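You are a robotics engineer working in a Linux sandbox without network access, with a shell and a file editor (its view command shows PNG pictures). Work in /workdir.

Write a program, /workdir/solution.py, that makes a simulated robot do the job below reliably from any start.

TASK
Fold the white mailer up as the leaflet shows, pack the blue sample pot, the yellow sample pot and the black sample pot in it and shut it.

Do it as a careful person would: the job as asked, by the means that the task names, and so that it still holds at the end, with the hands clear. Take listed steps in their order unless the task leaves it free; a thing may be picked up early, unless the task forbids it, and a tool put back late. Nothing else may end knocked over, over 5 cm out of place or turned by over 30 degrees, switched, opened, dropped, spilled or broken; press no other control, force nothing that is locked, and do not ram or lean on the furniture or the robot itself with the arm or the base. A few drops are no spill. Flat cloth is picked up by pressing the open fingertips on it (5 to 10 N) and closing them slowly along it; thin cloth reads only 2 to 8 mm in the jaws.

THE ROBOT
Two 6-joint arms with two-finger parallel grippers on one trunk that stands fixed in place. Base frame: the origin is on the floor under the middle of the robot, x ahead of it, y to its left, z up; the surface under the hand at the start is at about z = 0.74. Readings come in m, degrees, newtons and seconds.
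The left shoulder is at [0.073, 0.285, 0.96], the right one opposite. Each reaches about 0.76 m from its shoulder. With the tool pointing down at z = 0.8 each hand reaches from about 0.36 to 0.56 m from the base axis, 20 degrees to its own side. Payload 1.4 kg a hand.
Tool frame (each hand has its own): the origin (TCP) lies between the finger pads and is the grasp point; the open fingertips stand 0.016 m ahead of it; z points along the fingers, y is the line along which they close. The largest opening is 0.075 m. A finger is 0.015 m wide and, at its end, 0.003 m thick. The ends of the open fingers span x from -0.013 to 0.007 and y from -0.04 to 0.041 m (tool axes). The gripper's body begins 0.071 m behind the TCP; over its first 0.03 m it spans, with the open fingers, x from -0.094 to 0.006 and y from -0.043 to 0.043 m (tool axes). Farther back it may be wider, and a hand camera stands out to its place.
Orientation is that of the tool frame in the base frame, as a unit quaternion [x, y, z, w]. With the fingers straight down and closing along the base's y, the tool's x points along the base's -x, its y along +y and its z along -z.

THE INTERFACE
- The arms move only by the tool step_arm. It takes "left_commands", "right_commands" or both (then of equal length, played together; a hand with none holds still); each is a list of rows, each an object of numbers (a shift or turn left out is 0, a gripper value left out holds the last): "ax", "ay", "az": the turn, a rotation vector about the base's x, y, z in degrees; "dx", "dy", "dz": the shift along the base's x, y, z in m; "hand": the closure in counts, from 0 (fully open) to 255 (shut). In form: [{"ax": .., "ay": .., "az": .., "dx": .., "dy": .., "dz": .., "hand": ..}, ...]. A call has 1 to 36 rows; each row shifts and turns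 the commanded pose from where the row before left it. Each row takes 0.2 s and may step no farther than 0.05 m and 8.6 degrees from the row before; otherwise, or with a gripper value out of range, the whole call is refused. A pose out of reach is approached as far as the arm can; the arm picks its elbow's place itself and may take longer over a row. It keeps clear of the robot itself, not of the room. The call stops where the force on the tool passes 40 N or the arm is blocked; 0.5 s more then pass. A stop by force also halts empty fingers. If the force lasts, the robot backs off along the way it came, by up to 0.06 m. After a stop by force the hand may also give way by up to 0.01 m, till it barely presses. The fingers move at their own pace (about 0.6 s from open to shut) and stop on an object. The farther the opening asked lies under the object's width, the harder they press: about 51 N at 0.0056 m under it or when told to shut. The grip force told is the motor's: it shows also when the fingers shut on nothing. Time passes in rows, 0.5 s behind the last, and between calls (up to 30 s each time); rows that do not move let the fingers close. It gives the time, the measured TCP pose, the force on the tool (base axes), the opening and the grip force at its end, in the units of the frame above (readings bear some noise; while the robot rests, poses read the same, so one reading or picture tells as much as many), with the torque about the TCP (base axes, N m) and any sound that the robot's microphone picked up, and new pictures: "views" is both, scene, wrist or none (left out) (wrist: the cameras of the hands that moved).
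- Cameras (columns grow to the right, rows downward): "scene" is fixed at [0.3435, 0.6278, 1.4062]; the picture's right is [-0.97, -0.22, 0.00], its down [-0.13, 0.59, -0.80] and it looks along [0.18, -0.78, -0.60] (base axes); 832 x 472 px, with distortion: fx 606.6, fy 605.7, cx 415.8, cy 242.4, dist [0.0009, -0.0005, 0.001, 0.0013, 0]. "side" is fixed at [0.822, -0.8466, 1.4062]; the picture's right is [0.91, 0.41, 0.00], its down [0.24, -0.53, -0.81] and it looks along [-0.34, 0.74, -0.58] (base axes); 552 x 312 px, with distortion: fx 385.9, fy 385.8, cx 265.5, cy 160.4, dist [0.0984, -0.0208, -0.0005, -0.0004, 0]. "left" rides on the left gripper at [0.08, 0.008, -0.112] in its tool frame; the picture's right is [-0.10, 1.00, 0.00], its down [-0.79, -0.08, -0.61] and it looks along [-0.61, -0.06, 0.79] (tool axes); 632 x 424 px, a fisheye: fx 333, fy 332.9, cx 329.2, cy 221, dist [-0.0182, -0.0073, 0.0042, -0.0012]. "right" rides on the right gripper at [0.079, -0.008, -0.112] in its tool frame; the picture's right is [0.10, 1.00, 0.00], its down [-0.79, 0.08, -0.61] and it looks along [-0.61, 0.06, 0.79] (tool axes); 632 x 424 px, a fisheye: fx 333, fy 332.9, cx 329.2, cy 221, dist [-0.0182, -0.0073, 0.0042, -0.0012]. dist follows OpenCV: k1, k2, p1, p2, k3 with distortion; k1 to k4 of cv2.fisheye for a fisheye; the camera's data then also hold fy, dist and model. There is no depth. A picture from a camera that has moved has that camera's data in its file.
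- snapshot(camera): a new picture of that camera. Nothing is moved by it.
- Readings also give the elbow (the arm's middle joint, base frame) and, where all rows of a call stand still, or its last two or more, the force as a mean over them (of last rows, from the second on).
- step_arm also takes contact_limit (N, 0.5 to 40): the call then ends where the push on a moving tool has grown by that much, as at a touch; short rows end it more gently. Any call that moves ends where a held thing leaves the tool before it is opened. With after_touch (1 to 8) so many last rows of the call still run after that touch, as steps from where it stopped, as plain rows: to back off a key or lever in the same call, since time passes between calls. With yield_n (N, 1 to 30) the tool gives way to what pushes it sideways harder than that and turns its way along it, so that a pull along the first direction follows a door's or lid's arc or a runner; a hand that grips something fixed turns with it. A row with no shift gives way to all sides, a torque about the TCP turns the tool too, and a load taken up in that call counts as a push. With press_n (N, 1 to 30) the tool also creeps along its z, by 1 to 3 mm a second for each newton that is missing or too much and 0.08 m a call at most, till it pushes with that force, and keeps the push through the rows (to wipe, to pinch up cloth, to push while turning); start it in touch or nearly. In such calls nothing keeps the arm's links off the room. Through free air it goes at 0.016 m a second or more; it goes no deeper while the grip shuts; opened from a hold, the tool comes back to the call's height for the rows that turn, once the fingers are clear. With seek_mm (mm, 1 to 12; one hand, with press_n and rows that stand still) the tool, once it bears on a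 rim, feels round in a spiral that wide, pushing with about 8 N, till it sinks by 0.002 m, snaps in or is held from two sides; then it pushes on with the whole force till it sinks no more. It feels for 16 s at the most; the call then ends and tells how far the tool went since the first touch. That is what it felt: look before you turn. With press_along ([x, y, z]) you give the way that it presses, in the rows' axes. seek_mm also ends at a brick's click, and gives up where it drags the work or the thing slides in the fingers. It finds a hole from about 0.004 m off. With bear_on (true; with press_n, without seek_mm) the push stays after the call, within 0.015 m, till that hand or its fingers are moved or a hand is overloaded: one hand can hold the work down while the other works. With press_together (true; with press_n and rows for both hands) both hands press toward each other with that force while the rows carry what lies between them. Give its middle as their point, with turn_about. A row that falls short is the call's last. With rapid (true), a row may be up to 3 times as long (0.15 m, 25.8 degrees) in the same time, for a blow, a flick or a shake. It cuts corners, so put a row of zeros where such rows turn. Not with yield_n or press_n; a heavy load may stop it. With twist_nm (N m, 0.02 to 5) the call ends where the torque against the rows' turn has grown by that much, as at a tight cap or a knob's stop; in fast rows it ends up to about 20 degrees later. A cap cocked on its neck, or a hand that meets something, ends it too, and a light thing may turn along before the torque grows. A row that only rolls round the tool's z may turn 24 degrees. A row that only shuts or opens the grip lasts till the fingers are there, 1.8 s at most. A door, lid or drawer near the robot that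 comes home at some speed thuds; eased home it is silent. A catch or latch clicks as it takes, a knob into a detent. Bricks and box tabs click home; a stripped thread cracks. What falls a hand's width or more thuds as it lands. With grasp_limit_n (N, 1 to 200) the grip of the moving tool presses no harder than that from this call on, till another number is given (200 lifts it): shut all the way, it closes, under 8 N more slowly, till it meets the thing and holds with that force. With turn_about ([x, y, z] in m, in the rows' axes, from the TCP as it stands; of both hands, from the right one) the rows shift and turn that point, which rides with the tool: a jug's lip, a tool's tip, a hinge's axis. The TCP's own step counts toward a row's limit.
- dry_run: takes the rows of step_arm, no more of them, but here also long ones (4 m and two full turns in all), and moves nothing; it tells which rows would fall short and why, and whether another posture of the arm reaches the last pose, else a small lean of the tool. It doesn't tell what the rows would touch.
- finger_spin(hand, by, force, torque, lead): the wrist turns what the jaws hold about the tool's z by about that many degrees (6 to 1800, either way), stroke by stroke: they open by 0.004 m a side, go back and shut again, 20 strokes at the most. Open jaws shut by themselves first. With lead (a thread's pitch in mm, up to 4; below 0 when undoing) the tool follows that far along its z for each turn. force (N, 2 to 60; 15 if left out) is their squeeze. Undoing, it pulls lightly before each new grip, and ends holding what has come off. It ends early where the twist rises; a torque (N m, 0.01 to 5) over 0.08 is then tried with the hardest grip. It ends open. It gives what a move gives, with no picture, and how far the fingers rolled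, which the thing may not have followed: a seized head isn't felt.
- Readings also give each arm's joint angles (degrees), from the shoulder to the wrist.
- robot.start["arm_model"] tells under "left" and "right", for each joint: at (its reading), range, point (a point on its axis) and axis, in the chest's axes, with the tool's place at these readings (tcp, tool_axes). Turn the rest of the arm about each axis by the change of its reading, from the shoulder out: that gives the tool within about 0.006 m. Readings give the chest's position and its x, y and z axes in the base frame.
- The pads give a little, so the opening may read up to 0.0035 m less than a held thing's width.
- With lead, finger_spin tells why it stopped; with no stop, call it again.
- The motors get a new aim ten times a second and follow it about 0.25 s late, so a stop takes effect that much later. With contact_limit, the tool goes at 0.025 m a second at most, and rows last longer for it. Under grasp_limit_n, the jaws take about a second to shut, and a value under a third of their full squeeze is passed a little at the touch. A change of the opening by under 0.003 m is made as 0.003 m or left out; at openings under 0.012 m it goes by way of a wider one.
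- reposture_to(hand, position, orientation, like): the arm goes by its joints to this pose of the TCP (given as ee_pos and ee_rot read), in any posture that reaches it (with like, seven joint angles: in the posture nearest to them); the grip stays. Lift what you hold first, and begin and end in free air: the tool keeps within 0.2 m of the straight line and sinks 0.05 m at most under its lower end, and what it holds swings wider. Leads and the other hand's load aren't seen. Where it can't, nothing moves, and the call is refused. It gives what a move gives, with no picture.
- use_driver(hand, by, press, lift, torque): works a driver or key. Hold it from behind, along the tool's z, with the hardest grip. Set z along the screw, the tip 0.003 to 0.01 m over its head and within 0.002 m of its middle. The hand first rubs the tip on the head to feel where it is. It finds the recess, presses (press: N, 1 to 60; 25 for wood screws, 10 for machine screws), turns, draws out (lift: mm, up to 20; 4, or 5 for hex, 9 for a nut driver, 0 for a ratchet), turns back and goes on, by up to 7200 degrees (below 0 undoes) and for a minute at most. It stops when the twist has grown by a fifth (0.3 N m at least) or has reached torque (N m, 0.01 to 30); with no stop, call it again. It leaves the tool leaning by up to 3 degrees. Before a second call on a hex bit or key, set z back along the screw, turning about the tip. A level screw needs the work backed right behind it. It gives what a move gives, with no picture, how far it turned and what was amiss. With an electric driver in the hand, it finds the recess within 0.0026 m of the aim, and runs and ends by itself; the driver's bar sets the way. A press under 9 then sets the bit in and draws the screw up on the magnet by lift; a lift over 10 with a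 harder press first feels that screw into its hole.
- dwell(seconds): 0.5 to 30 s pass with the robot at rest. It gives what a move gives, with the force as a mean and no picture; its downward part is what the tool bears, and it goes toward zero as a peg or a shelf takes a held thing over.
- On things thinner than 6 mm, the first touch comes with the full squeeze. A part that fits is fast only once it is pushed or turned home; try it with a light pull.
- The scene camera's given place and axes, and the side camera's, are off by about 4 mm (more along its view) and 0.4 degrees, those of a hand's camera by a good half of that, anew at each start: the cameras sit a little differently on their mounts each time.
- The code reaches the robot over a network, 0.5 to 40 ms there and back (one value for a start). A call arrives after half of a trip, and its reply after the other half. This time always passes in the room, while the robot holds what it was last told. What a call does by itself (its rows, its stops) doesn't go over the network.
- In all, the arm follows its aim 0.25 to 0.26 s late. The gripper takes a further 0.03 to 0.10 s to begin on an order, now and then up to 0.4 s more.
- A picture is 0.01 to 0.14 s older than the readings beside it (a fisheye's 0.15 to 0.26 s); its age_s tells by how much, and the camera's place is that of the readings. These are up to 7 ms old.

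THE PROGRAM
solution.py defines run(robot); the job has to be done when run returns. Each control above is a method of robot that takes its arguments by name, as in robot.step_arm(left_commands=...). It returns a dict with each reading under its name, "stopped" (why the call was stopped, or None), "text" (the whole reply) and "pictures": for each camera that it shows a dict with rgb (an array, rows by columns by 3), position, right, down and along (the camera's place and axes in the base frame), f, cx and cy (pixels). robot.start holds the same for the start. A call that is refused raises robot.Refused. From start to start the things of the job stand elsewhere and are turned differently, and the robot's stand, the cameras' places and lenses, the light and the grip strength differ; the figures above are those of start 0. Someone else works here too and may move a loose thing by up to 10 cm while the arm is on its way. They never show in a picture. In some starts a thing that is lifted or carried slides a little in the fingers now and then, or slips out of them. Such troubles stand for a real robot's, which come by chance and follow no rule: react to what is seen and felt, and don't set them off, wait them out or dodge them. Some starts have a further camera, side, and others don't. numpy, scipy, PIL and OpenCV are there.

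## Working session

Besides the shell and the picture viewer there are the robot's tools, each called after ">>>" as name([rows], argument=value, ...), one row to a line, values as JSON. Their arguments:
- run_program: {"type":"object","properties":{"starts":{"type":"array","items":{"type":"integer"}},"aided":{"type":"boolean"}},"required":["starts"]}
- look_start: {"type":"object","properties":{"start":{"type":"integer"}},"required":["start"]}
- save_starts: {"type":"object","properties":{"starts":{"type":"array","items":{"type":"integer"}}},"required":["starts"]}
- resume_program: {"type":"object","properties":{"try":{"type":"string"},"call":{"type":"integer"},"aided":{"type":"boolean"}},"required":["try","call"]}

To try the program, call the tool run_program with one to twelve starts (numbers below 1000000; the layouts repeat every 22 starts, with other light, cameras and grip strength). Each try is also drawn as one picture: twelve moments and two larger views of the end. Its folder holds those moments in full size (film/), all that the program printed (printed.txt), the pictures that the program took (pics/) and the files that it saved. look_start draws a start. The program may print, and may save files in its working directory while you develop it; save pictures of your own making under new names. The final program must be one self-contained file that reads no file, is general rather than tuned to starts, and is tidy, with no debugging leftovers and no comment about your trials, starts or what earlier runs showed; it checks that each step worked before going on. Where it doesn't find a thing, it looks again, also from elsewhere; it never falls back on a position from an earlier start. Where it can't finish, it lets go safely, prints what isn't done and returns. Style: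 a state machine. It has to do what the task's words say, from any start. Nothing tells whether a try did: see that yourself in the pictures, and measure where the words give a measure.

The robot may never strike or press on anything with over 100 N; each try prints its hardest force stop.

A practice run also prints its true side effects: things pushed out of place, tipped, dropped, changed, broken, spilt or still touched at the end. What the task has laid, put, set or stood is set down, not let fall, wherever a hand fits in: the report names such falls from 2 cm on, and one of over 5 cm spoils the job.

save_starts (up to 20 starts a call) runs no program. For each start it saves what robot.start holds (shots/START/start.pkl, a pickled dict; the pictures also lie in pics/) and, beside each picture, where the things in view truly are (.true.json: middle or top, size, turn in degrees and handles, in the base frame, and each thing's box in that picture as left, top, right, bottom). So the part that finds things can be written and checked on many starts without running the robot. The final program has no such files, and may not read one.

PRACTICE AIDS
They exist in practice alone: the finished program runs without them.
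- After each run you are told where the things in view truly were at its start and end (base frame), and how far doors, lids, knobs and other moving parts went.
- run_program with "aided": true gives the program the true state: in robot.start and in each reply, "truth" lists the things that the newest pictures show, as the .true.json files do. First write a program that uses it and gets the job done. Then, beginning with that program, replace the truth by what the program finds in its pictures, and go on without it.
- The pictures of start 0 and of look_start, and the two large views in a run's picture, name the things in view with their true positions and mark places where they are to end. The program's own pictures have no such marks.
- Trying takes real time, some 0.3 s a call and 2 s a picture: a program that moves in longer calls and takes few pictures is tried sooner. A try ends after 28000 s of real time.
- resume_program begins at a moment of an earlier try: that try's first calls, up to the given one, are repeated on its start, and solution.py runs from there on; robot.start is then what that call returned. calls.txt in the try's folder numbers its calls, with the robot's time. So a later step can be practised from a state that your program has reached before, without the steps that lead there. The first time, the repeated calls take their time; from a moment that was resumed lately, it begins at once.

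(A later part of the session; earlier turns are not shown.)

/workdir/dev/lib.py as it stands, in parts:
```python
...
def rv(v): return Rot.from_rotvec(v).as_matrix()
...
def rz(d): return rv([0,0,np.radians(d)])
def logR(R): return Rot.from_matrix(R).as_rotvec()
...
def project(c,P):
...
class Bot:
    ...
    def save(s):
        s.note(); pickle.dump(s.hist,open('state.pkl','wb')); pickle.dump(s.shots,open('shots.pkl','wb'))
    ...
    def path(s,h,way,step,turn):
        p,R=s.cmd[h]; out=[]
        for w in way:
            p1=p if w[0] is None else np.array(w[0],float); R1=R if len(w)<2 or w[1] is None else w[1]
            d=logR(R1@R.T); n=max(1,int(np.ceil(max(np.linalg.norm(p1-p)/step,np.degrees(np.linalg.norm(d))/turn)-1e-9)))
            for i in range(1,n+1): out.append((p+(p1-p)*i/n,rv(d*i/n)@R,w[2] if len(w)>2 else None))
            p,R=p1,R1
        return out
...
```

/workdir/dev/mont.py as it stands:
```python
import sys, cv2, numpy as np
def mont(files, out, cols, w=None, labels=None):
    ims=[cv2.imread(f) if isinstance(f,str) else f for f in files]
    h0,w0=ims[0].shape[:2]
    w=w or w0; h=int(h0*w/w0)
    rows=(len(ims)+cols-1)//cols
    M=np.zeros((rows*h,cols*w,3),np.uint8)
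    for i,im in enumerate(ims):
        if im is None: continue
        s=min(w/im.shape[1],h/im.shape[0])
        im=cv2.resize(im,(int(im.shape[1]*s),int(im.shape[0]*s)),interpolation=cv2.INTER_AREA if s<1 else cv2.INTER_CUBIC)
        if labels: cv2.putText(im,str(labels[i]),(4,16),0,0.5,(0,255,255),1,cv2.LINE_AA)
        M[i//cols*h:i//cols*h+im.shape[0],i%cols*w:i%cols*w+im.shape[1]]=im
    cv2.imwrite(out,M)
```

>>> run_program(starts=[2,24])

```text
start 2: the program ran to its end; ended at 87 s after 75 calls; force stops 0; side effects: none; picture: runs/004_start2/film.png
truly, at the start (base frame, m): white mailer middle [0.322, 0.064, 0.741], turned -87.0 degrees; blue sample pot middle [0.557, 0.288, 0.752], turned 170.0 degrees; white mailer inside top [0.326, 0.065, 0.743], turned -87.0 degrees; yellow sample pot middle [0.468, -0.166, 0.752], turned -47.0 degrees; black sample pot middle [0.585, -0.104, 0.752], turned 18.0 degrees; white mailer left outer wall middle [0.315, 0.189, 0.741], turned to 0.0 degrees (shut 90.0, open 0.0); white mailer left wall top middle [0.313, 0.224, 0.741], turned to 0.0 degrees (shut 90.0, open 0.0); white mailer left front ear middle [0.224, 0.176, 0.741], turned to -0.0 degrees (shut 90.0, open 0.0); white mailer front wall middle [0.23, 0.059, 0.741], turned to 0.0 degrees (shut 90.0, open 0.0); white mailer left inner wall middle [0.311, 0.258, 0.741], turned to 0.0 degrees (shut 90.0, open 0.0); white mailer left back ear middle [0.407, 0.187, 0.741], turned to 0.0 degrees (shut 90.0, open 0.0); white mailer back wall middle [0.415, 0.07, 0.741], turned to -0.0 degrees (shut 90.0, open 0.0); white mailer left lid wing middle [0.501, 0.18, 0.741], turned to 0.0 degrees (shut 90.0, open 0.0); white mailer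 right outer wall middle [0.329, -0.06, 0.741], turned to 0.0 degrees (shut 90.0, open 0.0); white mailer right front ear middle [0.237, -0.058, 0.741], turned to -0.0 degrees (shut 90.0, open 0.0); white mailer lid middle [0.506, 0.075, 0.741], turned to -0.0 degrees (shut 90.0, open 0.0)
truly, at the end (base frame, m): white mailer middle [0.322, 0.064, 0.741], turned -87.0 degrees; blue sample pot middle [0.557, 0.288, 0.752], turned 170.0 degrees; white mailer inside top [0.326, 0.065, 0.743], turned -87.0 degrees; yellow sample pot middle [0.468, -0.166, 0.752], turned -47.0 degrees; black sample pot middle [0.585, -0.104, 0.752], turned 18.0 degrees; white mailer back wall middle [0.415, 0.07, 0.741], turned to -0.0 degrees (shut 90.0, open 0.0); white mailer left back ear middle [0.407, 0.187, 0.741], turned to 0.0 degrees (shut 90.0, open 0.0); white mailer left outer wall middle [0.315, 0.189, 0.741], turned to 0.0 degrees (shut 90.0, open 0.0); white mailer left wall top middle [0.313, 0.224, 0.741], turned to 0.0 degrees (shut 90.0, open 0.0); white mailer front wall middle [0.23, 0.059, 0.741], turned to 0.0 degrees (shut 90.0, open 0.0); white mailer lid middle [0.506, 0.075, 0.741], turned to -0.0 degrees (shut 90.0, open 0.0); white mailer left front ear middle [0.224, 0.176, 0.741], turned to -0.0 degrees (shut 90.0, open 0.0); white mailer right inner wall middle [0.333, -0.129, 0.741], turned to 0.0 degrees (shut 90.0, open 0.0); white mailer left lid wing middle [0.501, 0.18, 0.741], turned to 0.0 degrees (shut 90.0, open 0.0); white mailer right back ear middle [0.42, -0.048, 0.741], turned to 0.0 degrees (shut 90.0, open 0.0); white mailer right wall top middle [0.331, -0.095, 0.741], turned to 0.0 degrees (shut 90.0, open 0.0)
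truly, parts that move: white mailer left outer wall turns from 90 (shut) to 0 (open) degrees: 0 at the start, 0 to 0 on the way, 0 at the end; white mailer left wall top turns from 90 (shut) to 0 (open) degrees: 0 at the start, 0 to 0 on the way, 0 at the end; white mailer left front ear turns from 90 (shut) to 0 (open) degrees: -0 at the start, -0 to -0 on the way, -0 at the end; white mailer front wall turns from 90 (shut) to 0 (open) degrees: 0 at the start, 0 to 0 on the way, 0 at the end; white mailer left inner wall turns from 90 (shut) to 0 (open) degrees: 0 at the start, 0 to 0 on the way, 0 at the end; white mailer left back ear turns from 90 (shut) to 0 (open) degrees: 0 at the start, 0 to 0 on the way, 0 at the end; white mailer back wall turns from 90 (shut) to 0 (open) degrees: -0 at the start, -0 to -0 on the way, -0 at the end; white mailer left lid wing turns from 90 (shut) to 0 (open) degrees: 0 at the start, 0 to 0 on the way, 0 at the end
8] e=[-0.4 -0.3  1.5] a=0.6 F=[2.4 3.7 0.3] w=0.0
#22 t=30.9 r [ 0.3181 -0.172   0.8971] e=[ 1.5 -1.2  1. ] a=0.6 F=[3.1 0.7 0.6] w=0.075
#24 t=32.9 r [ 0.4198 -0.0132  0.8226] e=[ 0.6 -1.2  1.6] a=0.3 F=[-6.  -8.1  1.2] w=0.0
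#26 t=34.5 r [ 0.3075 -0.0076  0.885 ] e=[ 0.2  0.5 -0.9] a=0.2 F=[ 3.8  6.  -1.5] w=0.0744
#28 t=36.2 r [ 0.4482 -0.1208  0.8846] e=[ 0.8 -1.4  1.6] a=0.7 F=[2.2 1.2 0.1] w=0.0
#30 t=38.0 r [ 0.3162 -0.0769  0.914 ] e=[ 1.6 -0.3 -1. ] a=0.6 F=[ 0.8 -0.7 -2.9] w=0.075
#32 t=39.7 r [ 0.476  -0.1387  0.8947] e=[-0.7  0.6  1.3] a=0.4 F=[-6.4 -0.9 -1.5] w=0.0
#34 t=43.2 r [ 0.3003 -0.4     0.9484] e=[ 0.3  0.  -1.6] a=0.4 F=[-4.6  2.2 -2.6] w=0.0
#35 t=46.4 l [0.3852 0.0676 0.8927] e=[-0.5  1.  -0.6] a=0.3 F=[-5.8  4.4 -1.4] w=0.075
#37 t=48.5 l [0.4179 0.1569 0.8875] e=[-0.9  0.5 -0.4] a=0.4 F=[-10.    3.3  -1.3] w=0.0
#39 t=50.0 l [0.2929 0.2034 0.8963] e=[-0.6  0.1 -2.2] a=0.6 F=[ 6.1 -2.1  0.1] w=0.075
#41 t=51.8 l [0.3514 0.1558 0.8629] e=[-0.8  1.6 -0.4] a=0.4 F=[ 4.4 -2.3  0.5] w=0.0
#43 t=54.5 l [0.3646 0.2197 0.8095] e=[-1.  -1.1 -0.3] a=0.2 F=[ 4.6 -0.5 -0.8] w=0.0745
#45 t=57.1 l [0.3989 0.1388 0.8986] e=[-1.9  0.  -1.3] a=0.5 F=[-2.2  3.2  0.1] w=0.0
#47 t=58.6 l [0.31   0.0609 0.853 ] e=[-0.5  1.1  1.1] a=0.1 F=[-2.5  5.6 -0.6] w=0.075
#49 t=60.9 l [0.336  0.1917 0.8671] e=[-0.2 -1.  -1.1] a=0.2 F=[ 1.5 -2.8 -1.2] w=0.0
#51 t=64.2 l [0.3405 0.0693 0.8756] e=[-0.8  1.5 -2.5] a=0.2 F=[ 2.7 -3.1  0.9] w=0.075
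#53 t=65.9 l [0.3522 0.1283 0.8262] e=[-2.7 -0.   0.2] a=0.3 F=[-5.2  1.   0.1] w=0.0
#55 t=68.0 l [0.298  0.1564 0.8859] e=[ 1.   0.9 -2.4] a=0.4 F=[ 3.6 -2.8  0.2] w=0.075
#57 t=70.2 l [0.2967 0.0915 0.9105] e=[-0.   0.7 -0.8] a=0.5 F=[ 1.9  1.3 -0.7] w=0.0
#59 t=71.5 l [0.2817 0.1889 0.8805] e=[ 0.5 -1.4 -0.7] a=0.4 F=[-3.5 -0.4 -1.7] w=0.075
#61 t=74.0 l [0.3007 0.1789 0.8015] e=[-2.4  1.6  0.7] a=0.7 F=[-2.8  1.1  0.9] w=0.0
#63 t=75.4 l [0.3031 0.1188 0.872 ] e=[-0.7  2.1 -2.8] a=0.6 F=[ 2.3  0.4 -0.2] w=0.075
#65 t=76.3 l [0.3419 0.1052 0.8595] e=[-1.3  1.   0.2] a=0.2 F=[-0.9 -0.7  1.6] w=0.0
#67 t=79.0 l [0.2995 0.4005 0.9498] e=[-0.5  0.5 -0.2] a=0.6 F=[-2.8 -1.6 -1.4] w=0.0
#70 t=82.0 l [0.3596 0.1028 0.82  ] e=[-0.4  2.8  0. ] a=0.6 F=[ 2.2 -0.5 -0.1] w=0.075 r [ 0.3593 -0.1185  0.9218] e=[-0.7  1.5  1.8] a=1.2 F=[ 0.2 -0.5 -1. ] w=0.0749
#72 t=84.9 r [ 0.36   -0.1212  0.9192] e=[ 0.  -1.2 -0.8] a=0.6 F=[3.1 1.9 0.3] w=0.0749
#74 t=87.0 r [ 0.3595 -0.1208  0.9198] e=[-0.5 -0.8 -0.2] a=0.2 F=[1.7 0.3 0. ] w=0.0

start 24: the program ran to its end; ended at 88 s after 75 calls; force stops 0; side effects: none; picture: runs/004_start24/film.png
truly, at the start (base frame, m): white mailer middle [0.322, 0.065, 0.741], turned -87.0 degrees; blue sample pot middle [0.557, 0.288, 0.752], turned 170.0 degrees; white mailer inside top [0.326, 0.065, 0.743], turned -87.0 degrees; yellow sample pot middle [0.468, -0.166, 0.752], turned -47.0 degrees; black sample pot middle [0.586, -0.104, 0.752], turned 18.0 degrees; white mailer left back ear middle [0.407, 0.187, 0.741], turned to 0.0 degrees (shut 90.0, open 0.0); white mailer left outer wall middle [0.315, 0.189, 0.741], turned to 0.0 degrees (shut 90.0, open 0.0); white mailer left wall top middle [0.313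, 0.224, 0.741], turned to 0.0 degrees (shut 90.0, open 0.0); white mailer back wall middle [0.415, 0.07, 0.741], turned to -0.0 degrees (shut 90.0, open 0.0); white mailer left inner wall middle [0.311, 0.258, 0.741], turned to 0.0 degrees (shut 90.0, open 0.0); white mailer left front ear middle [0.224, 0.177, 0.741], turned to -0.0 degrees (shut 90.0, open 0.0); white mailer left lid wing middle [0.501, 0.18, 0.741], turned to 0.0 degrees (shut 90.0, open 0.0); white mailer front wall middle [0.23, 0.059, 0.741], turned to 0.0 degrees (shut 90.0, open 0.0); white mailer lid middle [0.506, 0.075, 0.741], turned to -0.0 degrees (shut 90.0, open 0.0); white mailer right back ear middle [0.42, -0.047, 0.741], turned to 0.0 degrees (shut 90.0, open 0.0); white mailer right outer wall middle [0.329, -0.06, 0.741], turned to 0.0 degrees (shut 90.0, open 0.0)
truly, at the end (base frame, m): white mailer middle [0.322, 0.065, 0.741], turned -87.0 degrees; blue sample pot middle [0.557, 0.288, 0.752], turned 170.0 degrees; white mailer inside top [0.326, 0.065, 0.743], turned -87.0 degrees; yellow sample pot middle [0.468, -0.166, 0.752], turned -47.0 degrees; black sample pot middle [0.586, -0.104, 0.752], turned 18.0 degrees; white mailer back wall middle [0.415, 0.07, 0.741], turned to -0.0 degrees (shut 90.0, open 0.0); white mailer left outer wall middle [0.315, 0.189, 0.741], turned to 0.0 degrees (shut 90.0, open 0.0); white mailer left back ear middle [0.407, 0.187, 0.741], turned to 0.0 degrees (shut 90.0, open 0.0); white mailer left wall top middle [0.313, 0.224, 0.741], turned to 0.0 degrees (shut 90.0, open 0.0); white mailer front wall middle [0.23, 0.059, 0.741], turned to 0.0 degrees (shut 90.0, open 0.0); white mailer lid middle [0.506, 0.075, 0.741], turned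 to -0.0 degrees (shut 90.0, open 0.0); white mailer left front ear middle [0.224, 0.177, 0.741], turned to -0.0 degrees (shut 90.0, open 0.0); white mailer right inner wall middle [0.333, -0.129, 0.741], turned to 0.0 degrees (shut 90.0, open 0.0); white mailer right wall top middle [0.331, -0.095, 0.741], turned to 0.0 degrees (shut 90.0, open 0.0); white mailer right back ear middle [0.42, -0.047, 0.741], turned to 0.0 degrees (shut 90.0, open 0.0); white mailer left inner wall middle [0.311, 0.258, 0.741], turned to 0.0 degrees (shut 90.0, open 0.0)
truly, parts that move: white mailer left back ear turns from 90 (shut) to 0 (open) degrees: 0 at the start, 0 to 0 on the way, 0 at the end; white mailer left outer wall turns from 90 (shut) to 0 (open) degrees: 0 at the start, 0 to 0 on the way, 0 at the end; white mailer left wall top turns from 90 (shut) to 0 (open) degrees: 0 at the start, 0 to 0 on the way, 0 at the end; white mailer back wall turns from 90 (shut) to 0 (open) degrees: -0 at the start, -0 to -0 on the way, -0 at the end; white mailer left inner wall turns from 90 (shut) to 0 (open) degrees: 0 at the start, 0 to 0 on the way, 0 at the end; white mailer left front ear turns from 90 (shut) to 0 (open) degrees: -0 at the start, -0 to -0 on the way, -0 at the end; white mailer left lid wing turns from 90 (shut) to 0 (open) degrees: 0 at the start, 0 to 0 on the way, 0 at the end; white mailer front wall turns from 90 (shut) to 0 (open) degrees: 0 at the start, 0 to 0 on the way, 0 at the end
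.6  2.1] a=0.3 F=[-1.6 -6.9 -1.1] w=0.0
#22 t=31.6 r [ 0.3195 -0.1719  0.897 ] e=[ 2.9 -1.1  0.9] a=0.7 F=[ 1.8  1.4 -1.1] w=0.0747
#24 t=33.6 r [ 0.4193 -0.0132  0.8239] e=[ 0.1 -1.2  2.9] a=0.2 F=[-6.1 -7.  -0.1] w=0.0
#26 t=35.2 r [ 0.3081 -0.008   0.8849] e=[ 0.8  0.1 -1. ] a=0.4 F=[ 0.6  1.4 -0.7] w=0.0751
#28 t=37.0 r [ 0.4471 -0.1211  0.8854] e=[-0.3 -1.7  2.4] a=0.7 F=[-3.   0.1 -0.4] w=0.0
#30 t=38.8 r [ 0.3178 -0.0779  0.916 ] e=[ 3.2 -1.3  1. ] a=0.4 F=[ 2.9 -0.2  0.6] w=0.0751
#32 t=40.5 r [ 0.4757 -0.1392  0.8954] e=[-1.   0.1  2. ] a=0.3 F=[-6.3 -2.2 -1.7] w=0.0
#34 t=44.1 r [ 0.3003 -0.4015  0.95  ] e=[ 0.3 -1.5  0. ] a=0.5 F=[1.2 0.2 0. ] w=0.0
#35 t=47.3 l [0.3858 0.0677 0.8942] e=[0.1 1.1 0.9] a=0.4 F=[-6.5  5.3 -1. ] w=0.0751
#37 t=49.4 l [0.418  0.1557 0.8889] e=[-0.8 -0.7  1. ] a=0.5 F=[-5.4  1.2 -1.6] w=0.0
#39 t=51.0 l [0.2922 0.2021 0.8983] e=[-1.3 -1.2 -0.2] a=0.5 F=[ 4.3 -1.4  1.2] w=0.0747
#41 t=52.6 l [0.352  0.1537 0.8644] e=[-0.2 -0.5  1.1] a=0.4 F=[-1.4  1.   1.1] w=0.0
#43 t=55.4 l [0.3642 0.2191 0.81  ] e=[-1.4 -1.7  0.2] a=0.2 F=[-3.9 -0.2  0.4] w=0.0747
#45 t=58.2 l [0.3987 0.1384 0.8995] e=[-2.1 -0.4 -0.4] a=0.3 F=[-3.2  4.6 -0.1] w=0.0
#47 t=59.7 l [0.3099 0.0591 0.852 ] e=[-0.6 -0.7  0.1] a=0.6 F=[-0.5  1.5 -0.2] w=0.0747
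#49 t=62.1 l [0.3357 0.1911 0.8662] e=[-0.5 -1.6 -2. ] a=0.4 F=[ 4.2 -3.7 -0.5] w=0.0
#51 t=65.3 l [0.3398 0.068  0.8769] e=[-1.5  0.2 -1.2] a=0.4 F=[ 1.8 -0.2 -0.6] w=0.0747
#53 t=67.1 l [0.353  0.1275 0.8278] e=[-1.9 -0.8  1.8] a=0.2 F=[-5.9  2.2  0. ] w=0.0
#55 t=69.2 l [0.2978 0.1559 0.8861] e=[ 0.8  0.4 -2.2] a=0.5 F=[ 2.5  0.2 -0.8] w=0.0747
#57 t=71.4 l [0.2971 0.0911 0.9111] e=[ 0.4  0.3 -0.2] a=0.2 F=[ 5.4 -2.7  1.1] w=0.0
#59 t=72.8 l [0.281  0.189  0.8813] e=[-0.2 -1.3  0.1] a=0.3 F=[ 3.5 -3.   1.1] w=0.0751
#61 t=75.4 l [0.3009 0.1783 0.8016] e=[-2.2  1.   0.8] a=0.6 F=[-2.7  1.2  1. ] w=0.0
#63 t=76.8 l [0.3036 0.1184 0.872 ] e=[-0.2  1.7 -2.8] a=0.5 F=[ 0.   0.2 -1.6] w=0.0747
#65 t=77.7 l [0.3414 0.1053 0.8589] e=[-1.8  1.1 -0.4] a=0.2 F=[-5.2  1.2 -0.2] w=0.0
#67 t=80.5 l [0.3006 0.399  0.9497] e=[ 0.6 -1.  -0.3] a=0.3 F=[-4.  -3.5 -1.4] w=0.0
#70 t=83.5 l [0.3586 0.1033 0.8207] e=[-1.4  3.3  0.7] a=0.7 F=[-4.1  1.   0.8] w=0.0747 r [ 0.3587 -0.1191  0.9223] e=[-1.3  0.9  2.3] a=1.2 F=[-0.4 -0.7 -0.6] w=0.0751
#72 t=86.5 r [ 0.3601 -0.1231  0.9195] e=[ 0.1 -3.1 -0.5] a=0.6 F=[ 1.   0.7 -0.2] w=0.0751
#74 t=88.5 r [ 0.3602 -0.1226  0.9196] e=[ 0.2 -2.6 -0.4] a=0.5 F=[1.  0.6 1.2] w=0.0
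```

```bash
cd /workdir; ls runs/004_start2/pics | tail -12 | tr '\n' ' '; python3 -c "
import sys,pickle; sys.path.insert(0,'dev')
from mont import *
S=pickle.load(open('runs/004_start2/shots.pkl','rb'))
mont([s['pic']['rgb'][...,::-1].copy() for s in S[-3:]+S[2:3]],'dev/m1.png',2,900)
"
```

```text
078_left.json 078_left.png 080_scene.json 080_scene.png 081_side.json 081_side.png 083_left.json 083_left.png 086_left.json 086_left.png 088_left.json 088_left.png 
```

View /workdir/dev/m1.png

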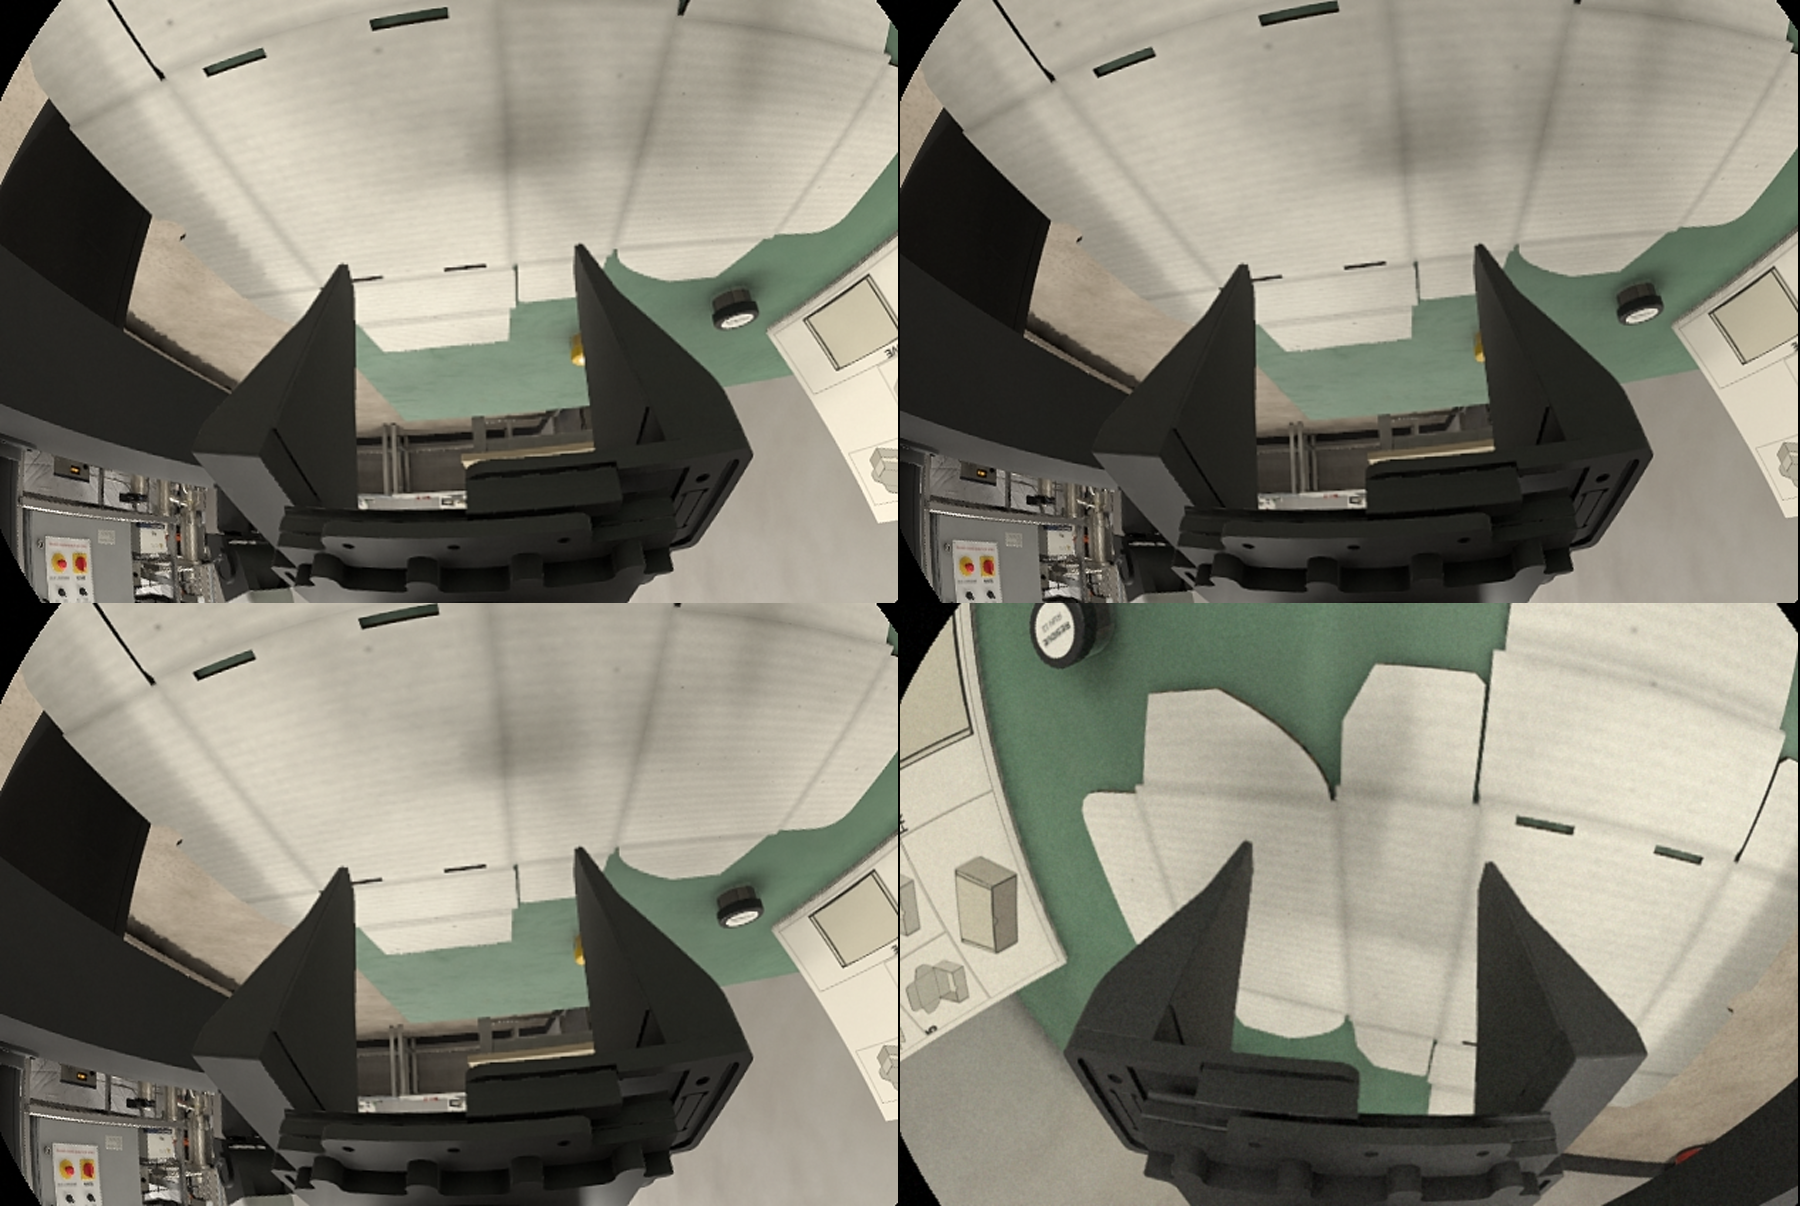

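```bash
cd /workdir; cat > dev/fit.py <<'E'
import sys,pickle; sys.path.insert(0,'/workdir/dev')
from lib import *
from scipy.ndimage import map_coordinates, gaussian_filter
from scipy.optimize import least_squares
HALF=np.array([(10,-124),(92,-124),(92,-122),(127,-120),(146,-108),(146,-68),(143,-64.5),None or (143,-63),(156,-63),(156,-59),(223,-57),(223,57),(156,59),(156,63),(143,63),(143,64.5),(146,68),(146,108),(127,120),(92,122),(92,124),(82,127),(100,134),(117,150),(134,177),(134,218),(82,238),(80,244),(77,244),(77,285),(72,296),(61,300.5),(0,300.5)])/1000
def samples(half=HALF,ds=0.004):
    P=[];N=[]
    for a,b in zip(half[:-1],half[1:]):
        L=np.linalg.norm(b-a)
        if L<0.009: continue
        t=(b-a)/L
        for s in np.arange(0.003,L-0.002,ds):
            for m in(1,-1): P.append((a+t*s)*[m,1]); N.append(np.array([t[1],-t[0]])*[m,1])
    P=np.c_[P,np.full(len(P),.003)];N=np.c_[N,np.zeros(len(N))]
    return P,N
def camT(c):
    R=Rot.from_matrix(np.array([c['right'],c['down'],c['along']]).T).as_matrix(); return np.array(c['position'],float),R
def withT(c,p,R): return dict(c,position=p,right=R[:,0],down=R[:,1],along=R[:,2])
def fit(c,P,N,p,R,ranges=(45,30,20,12,6,3,3),dbg=False):
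    rgb=c['rgb'].astype(float); g=gaussian_filter(rgb[...,0],0.7); H,W=g.shape
    hi=np.percentile(g,90); dark=gaussian_filter(rgb.max(-1),1)<0.3*hi
    dark=cv2.dilate(cv2.morphologyEx(dark.astype(np.uint8),cv2.MORPH_OPEN,np.ones((9,9))),np.ones((7,7)))>0
    for it,rg in enumerate(ranges):
        cc=withT(c,p,R); q=project(cc,P); T=np.cross([0,0,1],N); t=project(cc,P+T*1e-3)-q; n=np.c_[t[:,1],-t[:,0]]; n/=np.linalg.norm(n,axis=1)[:,None]
        n*=np.sign(((project(cc,P+N*1e-3)-q)*n).sum(1))[:,None]
        s=np.arange(-rg-3,rg+3.01,.5); X=q[:,None]+s[None,:,None]*n[:,None]
        v=map_coordinates(g,[X[...,1],X[...,0]],order=1,cval=np.nan); dk=map_coordinates(dark.astype(np.uint8),[X[...,1],X[...,0]],order=0,cval=1)
        d=v[:,4:-8]-v[:,8:-4]; d[~np.isfinite(d)|(dk[:,6:-6]>0)|(v[:,:-12]<.55*hi)]=0; s2=s[6:-6]
        k=np.argmax(d*(1-.3*np.abs(s2)/rg),1); i=np.arange(len(k)); ok=(d[i,k]>.1*hi)&(k>0)&(k<len(s2)-1)&((P-p)@R[:,2]>0.02)
        k=np.clip(k,1,len(s2)-2); a,b,e=d[i,k-1],d[i,k],d[i,k+1]; off=s2[k]+.25*np.clip((a-e)/(a-2*b+e-1e-9),-1,1)
        m=q+off[:,None]*n
        def res(x):
            r=((project(withT(c,p+x[:3],rv(x[3:])@R),P[ok])-m[ok])*n[ok]).sum(1)
            return np.r_[r,x[:3]*(1500 if it<2 else 30)]
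        x=least_squares(res,np.zeros(6),loss='cauchy',f_scale=max(rg/4,.5),x_scale=.01).x; r=res(x)[:-3]
        p=p+x[:3];R=rv(x[3:])@R
    return p,R,ok.sum(),np.median(np.abs(r)),(ok,m,n)
def boxT(x,y,yaw): return np.array([x,y,.74]),rz(yaw)
if __name__=='__main__':
    P,N=samples(); out={}
    for run,B in(('004_start2',boxT(.3222,.0644,-86.8)),('004_start24',boxT(.3222,.0646,-86.8))):
        S=pickle.load(open(f'runs/{run}/shots.pkl','rb')); acc=[]
        for s in S[:32]:
            c=s['pic']; p,R=camT(c); p,R=B[1].T@(p-B[0]),B[1].T@R
            p1,R1,n,e,_=fit(c,P,N,p,R); s['fit']=(p1,R1,n,e)
            u,v=np.meshgrid(np.arange(-0.24,0.24,0.00025),np.arange(0.31,-0.135,-0.00025)); G=np.stack([u,v,u*0+.003],-1)
            q=project(withT(c,p1,R1),G).astype(np.float32); im=cv2.remap(c['rgb'],q[...,0],q[...,1],cv2.INTER_LINEAR).astype(np.float32)
            w=(cv2.erode((cv2.morphologyEx((im.max(-1)>65).astype(np.uint8),cv2.MORPH_CLOSE,np.ones((25,25)))),np.ones((15,15)))>0)*(n>100)*(e<.8)/np.linalg.norm(G-p1,axis=-1)**6
            acc=[acc[0]+im*w[...,None],acc[1]+w] if acc else [im*w[...,None],w]
            print(s['cam'],n,round(e,2),(B[1]@(p1-p)*1000).round(1),np.degrees(B[1]@logR(R1@R.T)).round(1))
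        pickle.dump(S,open(f'runs/{run}/fit.pkl','wb'))
        im=(acc[0]/(acc[1][...,None]+1e-9)).astype(np.uint8)[...,::-1].copy(); np.save(f'dev/avg_{run}.npy',im)
        for a in HALF: cv2.circle(im,(int((a[0]+.24)*4000),int((.31-a[1])*4000)),3,(0,0,255),-1)
        cv2.imwrite(f'dev/avg_{run}.png',im)
E
time python3 dev/fit.py | awk 'NR%3==0'
```

```text
right 189 0.25 [-6.   1.   0.9] [ 0.1 -1.2 -1.1]
right 258 0.24 [-7.   2.6  4.2] [ 0.1 -0.9 -0.6]
right 190 0.25 [-4.5  0.6  5. ] [-0.6 -0.2 -0.7]
right 170 0.25 [-4.5 -0.1 -1.3] [ 0.8 -1.1 -0.7]
right 240 0.24 [ 1.1 -0.2  2.5] [-0.3 -1.5  0.1]
left 198 0.39 [-3.6 -3.2  4.3] [ 1.1 -2.5  1.1]
left 213 0.25 [3.  1.3 6.4] [ 1.9 -1.7  0.6]
left 243 0.26 [-1.6 -6.   9. ] [ 1.2 -2.4  1.8]
left 135 0.34 [ 3.8 -1.1  4.7] [ 1.3 -2.1  1. ]
left 215 0.44 [-7.7 -0.5  1.3] [ 1.  -3.1 -0.4]
right 300 0.24 [-6.  -1.1  7.9] [-0.3 -1.1 -0.5]
right 154 0.25 [-4.8  3.9 -2.9] [ 0.  -0.8 -0.8]
right 219 0.43 [-4.8  7.8 -4.3] [ 0.5 -1.8 -0.3]
right 222 0.24 [-4.4  4.  -5.1] [ 0.1 -1.2 -0.1]
right 170 0.26 [-8.5  4.3 -0.6] [-0.2 -1.2 -0.7]
right 229 0.25 [-6.6  4.2  6.1] [ 0.  -1.3 -0.4]
left 137 0.25 [ -0.4 -12.7  -5.7] [ 1.7 -2.8 -0.1]
left 178 0.25 [-3.4 -8.3 -3.6] [-0.3 -2.1  0.9]
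left 237 0.42 [ 3.9 -5.6 -5.1] [ 0.2 -1.5  1. ]
left 242 0.3 [ 3.6 -5.1 -2.5] [-0.1 -0.8  0.2]
left 224 0.4 [ 0.1 -9.1 -5.7] [ 1.5 -1.1  2.8]
real	0m38.091s
user	0m32.706s
sys	0m6.001s
```

View /workdir/dev/avg_004_start2.png

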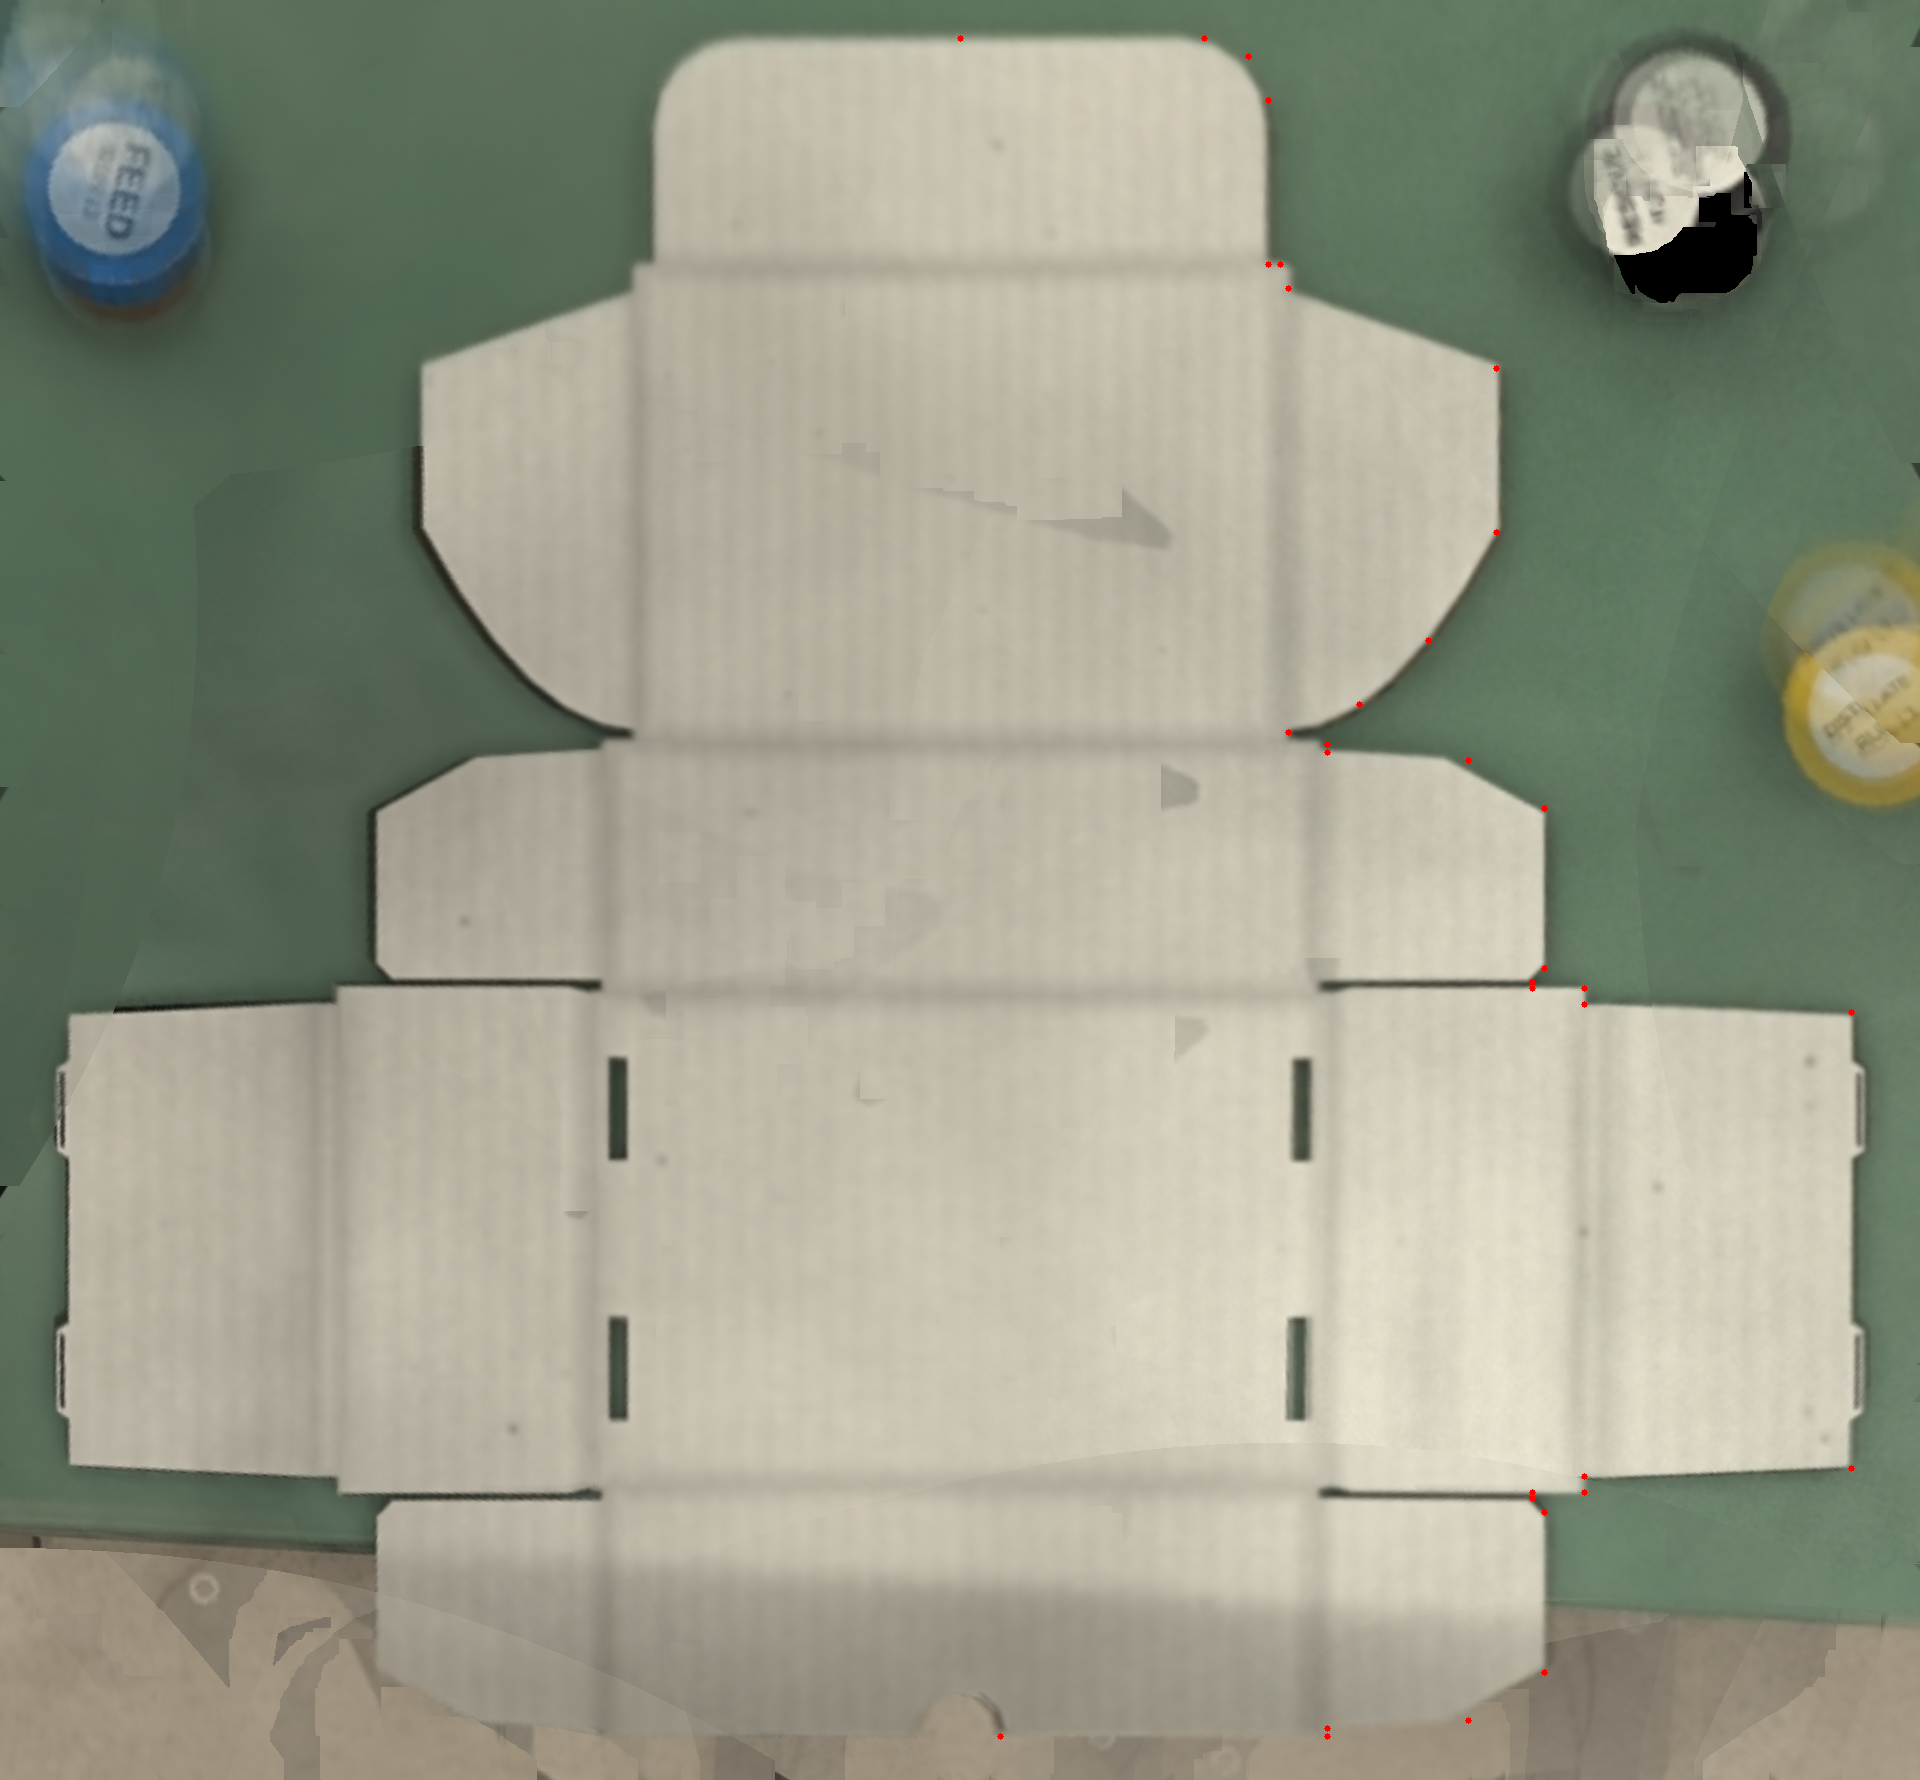

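```bash
cd /workdir; python3 - <<'E'
import re
s=open('dev/fit.py').read()
s=re.sub(r"HALF=.*\n","HALF=np.array([(10,-124.3),(90,-124.3),(90,-122.5),(122,-120.3),(146,-107.7),(146,-68.5),(142,-64.8),(142,-63),(156,-63),(156,-59.2),(223,-56.3),(223,-44),(226,-43),(226,-38),(226,-32),(226,-27),(226,-22),(223,-21),(223,21),(226,22),(226,27),(226,32),(226,38),(226,43),(223,44),(223,56.3),(156,59.2),(156,63),(142,63),(142,64.8),(146,68.5),(146,107.7),(122,120.4),(90,122.7),(82,127),(90,129),(100,134),(108,140),(117,150),(126,164),(134.6,178),(134.6,218.7),(82,237.5),(82,244),(76.7,244),(76.7,280),(75,289),(70,296),(63,300),(56,300.7),(0,300.7)])/1000\n",s,1)
s=s[:s.index("            u,v=np.meshgrid")]+"        pickle.dump(S,open(f'runs/{run}/fit.pkl','wb'))\n"
open('dev/fit.py','w').write(s)
E
python3 dev/fit.py; cat > dev/cal.py <<'E'
import sys; sys.path.insert(0,'/workdir/dev')
from fit import *
st=pickle.load(open('shots/2/start.pkl','rb'))
for run,B in(('004_start2',boxT(.3222,.0644,-86.8)),('004_start24',boxT(.3222,.0646,-86.8))):
  S=pickle.load(open(f'runs/{run}/fit.pkl','rb'))
  for h in('right','left'):
    K=Kin(st,h); D=[]
    for s in S[:32]:
        if s['cam']!=h or s['fit'][2]<100 or s['fit'][3]>.6: continue
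        r=s['r']; q=np.radians(np.array(r[h+'_joint angles'])[J]); p=np.array(r[h+'_ee_pos']); R=Rot.from_quat(r[h+'_ee_rot']).as_matrix()
        pf,Rf,P,A=K.fk(q,True); cp,cR=camT(s['pic']); tp,tR=B[0]+B[1]@s['fit'][0],B[1]@s['fit'][1]
        dR=tR@cR.T; tcp=tp+dR@(p-cp)
        # gravity torque, unit masses at the links
        com=[(P[1]+P[2])/2,(P[2]+P[3])/2,P[4],p+R@[-.04,0,-.1]]; ms=[1.4,1.,.8,.8]; first=[1,2,3,5]
        tau=np.array([sum(A[j]@np.cross(c-P[j],[0,0,-9.8*m]) for c,m,f in zip(com,ms,first) if j<=f) for j in range(6)])
        Jm=np.vstack([np.cross(A,p-P).T,A.T]); F=np.r_[r[h+'_ft_force'],r[h+'_torque']]
        qc,_,_=K.ik(s['cmd'][h][0]+pf-p,s['cmd'][h][1],q)
        D.append(dict(e=np.r_[tcp-p,logR(dR)],J=Jm,tau=tau,R=R,fr=Jm.T@F,lag=qc-q,fk=pf-p,q=q))
    print(run,h,len(D),'raw rms',np.sqrt(np.mean([d['e']**2 for d in D],0))*[1e3,1e3,1e3,57,57,57],'fk',np.abs([d['fk'] for d in D]).max(0))
    W=np.array([1e3,1e3,1e3,200,200,200])
    def feats(d,kind):
        R=d['R']; F=[d['J']*.02,np.block([[R*.002,0*R],[0*R,R*.005]])]
        if 'b' in kind: F.append(np.block([[np.eye(3)*.003,0*R],[0*R,np.eye(3)*.003]]))
        if 'g' in kind: F.append(d['J']*d['tau']*.01)
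        if 's' in kind: F.append(d['J']*np.tanh(d['tau']/.05)*.01)
        if 'f' in kind: F.append(d['J']*np.tanh(d['lag']/.001)*.01)
        if 'k' in kind: F.append(d['J']*(d['q']-K.at)*.01)
        return np.hstack(F)*W[:,None]
    for kind in('','b','g','gs','gf','gk','gsf','bgsfk'):
        X=[feats(d,kind) for d in D]; Y=[d['e']*W for d in D]; E=[]
        for i in range(len(D)):
            A=np.vstack(X[:i]+X[i+1:]); y=np.concatenate(Y[:i]+Y[i+1:]); x=np.linalg.solve(A.T@A+np.eye(A.shape[1]),A.T@y); E.append((Y[i]-X[i]@x)/W)
        print('  ',kind,(np.sqrt(np.mean(np.square(E),0))*[1e3,1e3,1e3,57,57,57]).round(2),end=' ')
        if kind=='gsf': print('\n      off',np.degrees(x[:6]*.02).round(2),'cam',(x[6:9]*2).round(1),np.degrees(x[9:12]*.005).round(2),'g',np.degrees(x[12:18]*.01).round(2),'s',np.degrees(x[18:24]*.01).round(2),'f',np.degrees(x[24:]*.01).round(2),end='')
        print()
E
python3 dev/cal.py
```

```text
004_start2 right 16 raw rms [2.6307 2.7295 3.1854 0.4746 1.3664 0.5126] fk [0.0005 0.0006 0.0007]
    [1.9  2.12 2.88 0.49 0.61 0.35] 
   b [1.47 2.01 2.2  0.38 0.45 0.35] 
   g [1.82 1.88 2.53 0.48 0.47 0.34] 
   gs [1.81 1.94 2.51 0.49 0.49 0.35] 
   gf [1.76 2.01 2.73 0.49 0.46 0.34] 
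   gk [1.83 1.69 2.5  0.49 0.48 0.36] 
   gsf [1.87 2.08 2.81 0.51 0.46 0.34] 
      off [ 0.24 -2.11  1.29 -1.53  0.72  0.41] cam [-1.9  1.7 -0.1] [ 0.02  0.11 -0.  ] g [ 0.    0.19 -0.09  0.77  0.09  0.02] s [ 0.   -0.53  0.32 -0.1   0.09  0.42] f [ 0.02 -0.2  -0.15 -0.29 -0.05 -0.12]
   bgsfk [1.45 1.83 2.72 0.36 0.31 0.34] 
004_start2 left 16 raw rms [3.5061 3.0337 4.3358 0.9208 2.2646 1.0964] fk [0.0006 0.0003 0.0005]
    [1.64 3.03 1.67 0.53 0.63 0.72] 
   b [1.68 3.   1.65 0.49 0.57 0.73] 
   g [1.75 2.82 1.49 0.49 0.48 0.75] 
   gs [1.68 2.86 1.52 0.48 0.51 0.74] 
   gf [1.72 2.84 1.9  0.46 0.52 0.75] 
   gk [1.77 2.63 1.43 0.49 0.47 0.59] 
   gsf [1.58 2.93 1.88 0.49 0.56 0.78] 
      off [ 0.95 -1.83  0.47 -1.66  1.46  1.55] cam [ 0.9  3.3 -2.5] [-0.12 -0.46 -0.15] g [ 0.    0.11  0.13  0.65  0.61 -0.01] s [ 0.   -0.46  0.12  0.16  0.05 -0.18] f [-0.14  0.04  0.03 -0.02 -0.22 -0.33]
   bgsfk [1.61 2.54 1.51 0.36 0.46 0.69] 
004_start24 right 16 raw rms [3.0516 3.4349 3.6824 0.3225 1.345  0.4886] fk [0.0005 0.0003 0.0006]
    [1.72 1.7  2.74 0.43 0.51 0.29] 
   b [1.24 1.67 2.   0.28 0.33 0.2 ] 
   g [1.68 1.6  2.27 0.43 0.46 0.28] 
   gs [1.75 1.65 2.31 0.44 0.46 0.28] 
   gf [2.04 1.87 2.56 0.42 0.47 0.29] 
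   gk [1.73 1.57 2.3  0.44 0.5  0.3 ] 
   gsf [2.14 1.96 2.61 0.43 0.47 0.3 ] 
      off [ 0.26 -1.88  1.45 -1.54  0.63  0.4 ] cam [-2.8  2.3 -1.5] [ 0.23  0.11 -0.01] g [ 0.    0.18 -0.15  0.71  0.09  0.01] s [ 0.   -0.47  0.36 -0.04  0.09  0.21] f [ 0.   -0.14  0.04  0.02  0.05  0.07]
   bgsfk [1.46 1.9  2.49 0.24 0.29 0.17] 
004_start24 left 16 raw rms [4.0668 6.9947 4.5346 1.1045 2.0994 1.289 ] fk [0.0005 0.0005 0.0005]
    [1.65 2.88 1.52 0.5  0.64 0.84] 
   b [1.53 2.91 1.62 0.44 0.58 0.83] 
   g [1.75 2.68 1.44 0.5  0.51 0.85] 
   gs [1.69 2.7  1.49 0.47 0.53 0.83] 
   gf [2.05 2.5  1.5  0.5  0.6  0.7 ] 
   gk [1.63 2.44 1.39 0.55 0.51 0.76] 
   gsf [2.02 2.56 1.55 0.46 0.6  0.64] 
      off [ 0.93 -1.32  0.47 -2.03  1.56  1.57] cam [-5.3  1.5  4.6] [-0.07 -0.11 -0.12] g [ 0.    0.09  0.11  0.61  0.38 -0.07] s [ 0.   -0.33  0.12  0.14 -0.03 -1.45] f [-0.21 -0.09 -0.01 -0.03 -0.19 -0.68]
   bgsfk [1.86 2.34 1.45 0.45 0.51 0.67] <stdin>:3: DeprecationWarning: 'count' is passed as positional argument
```

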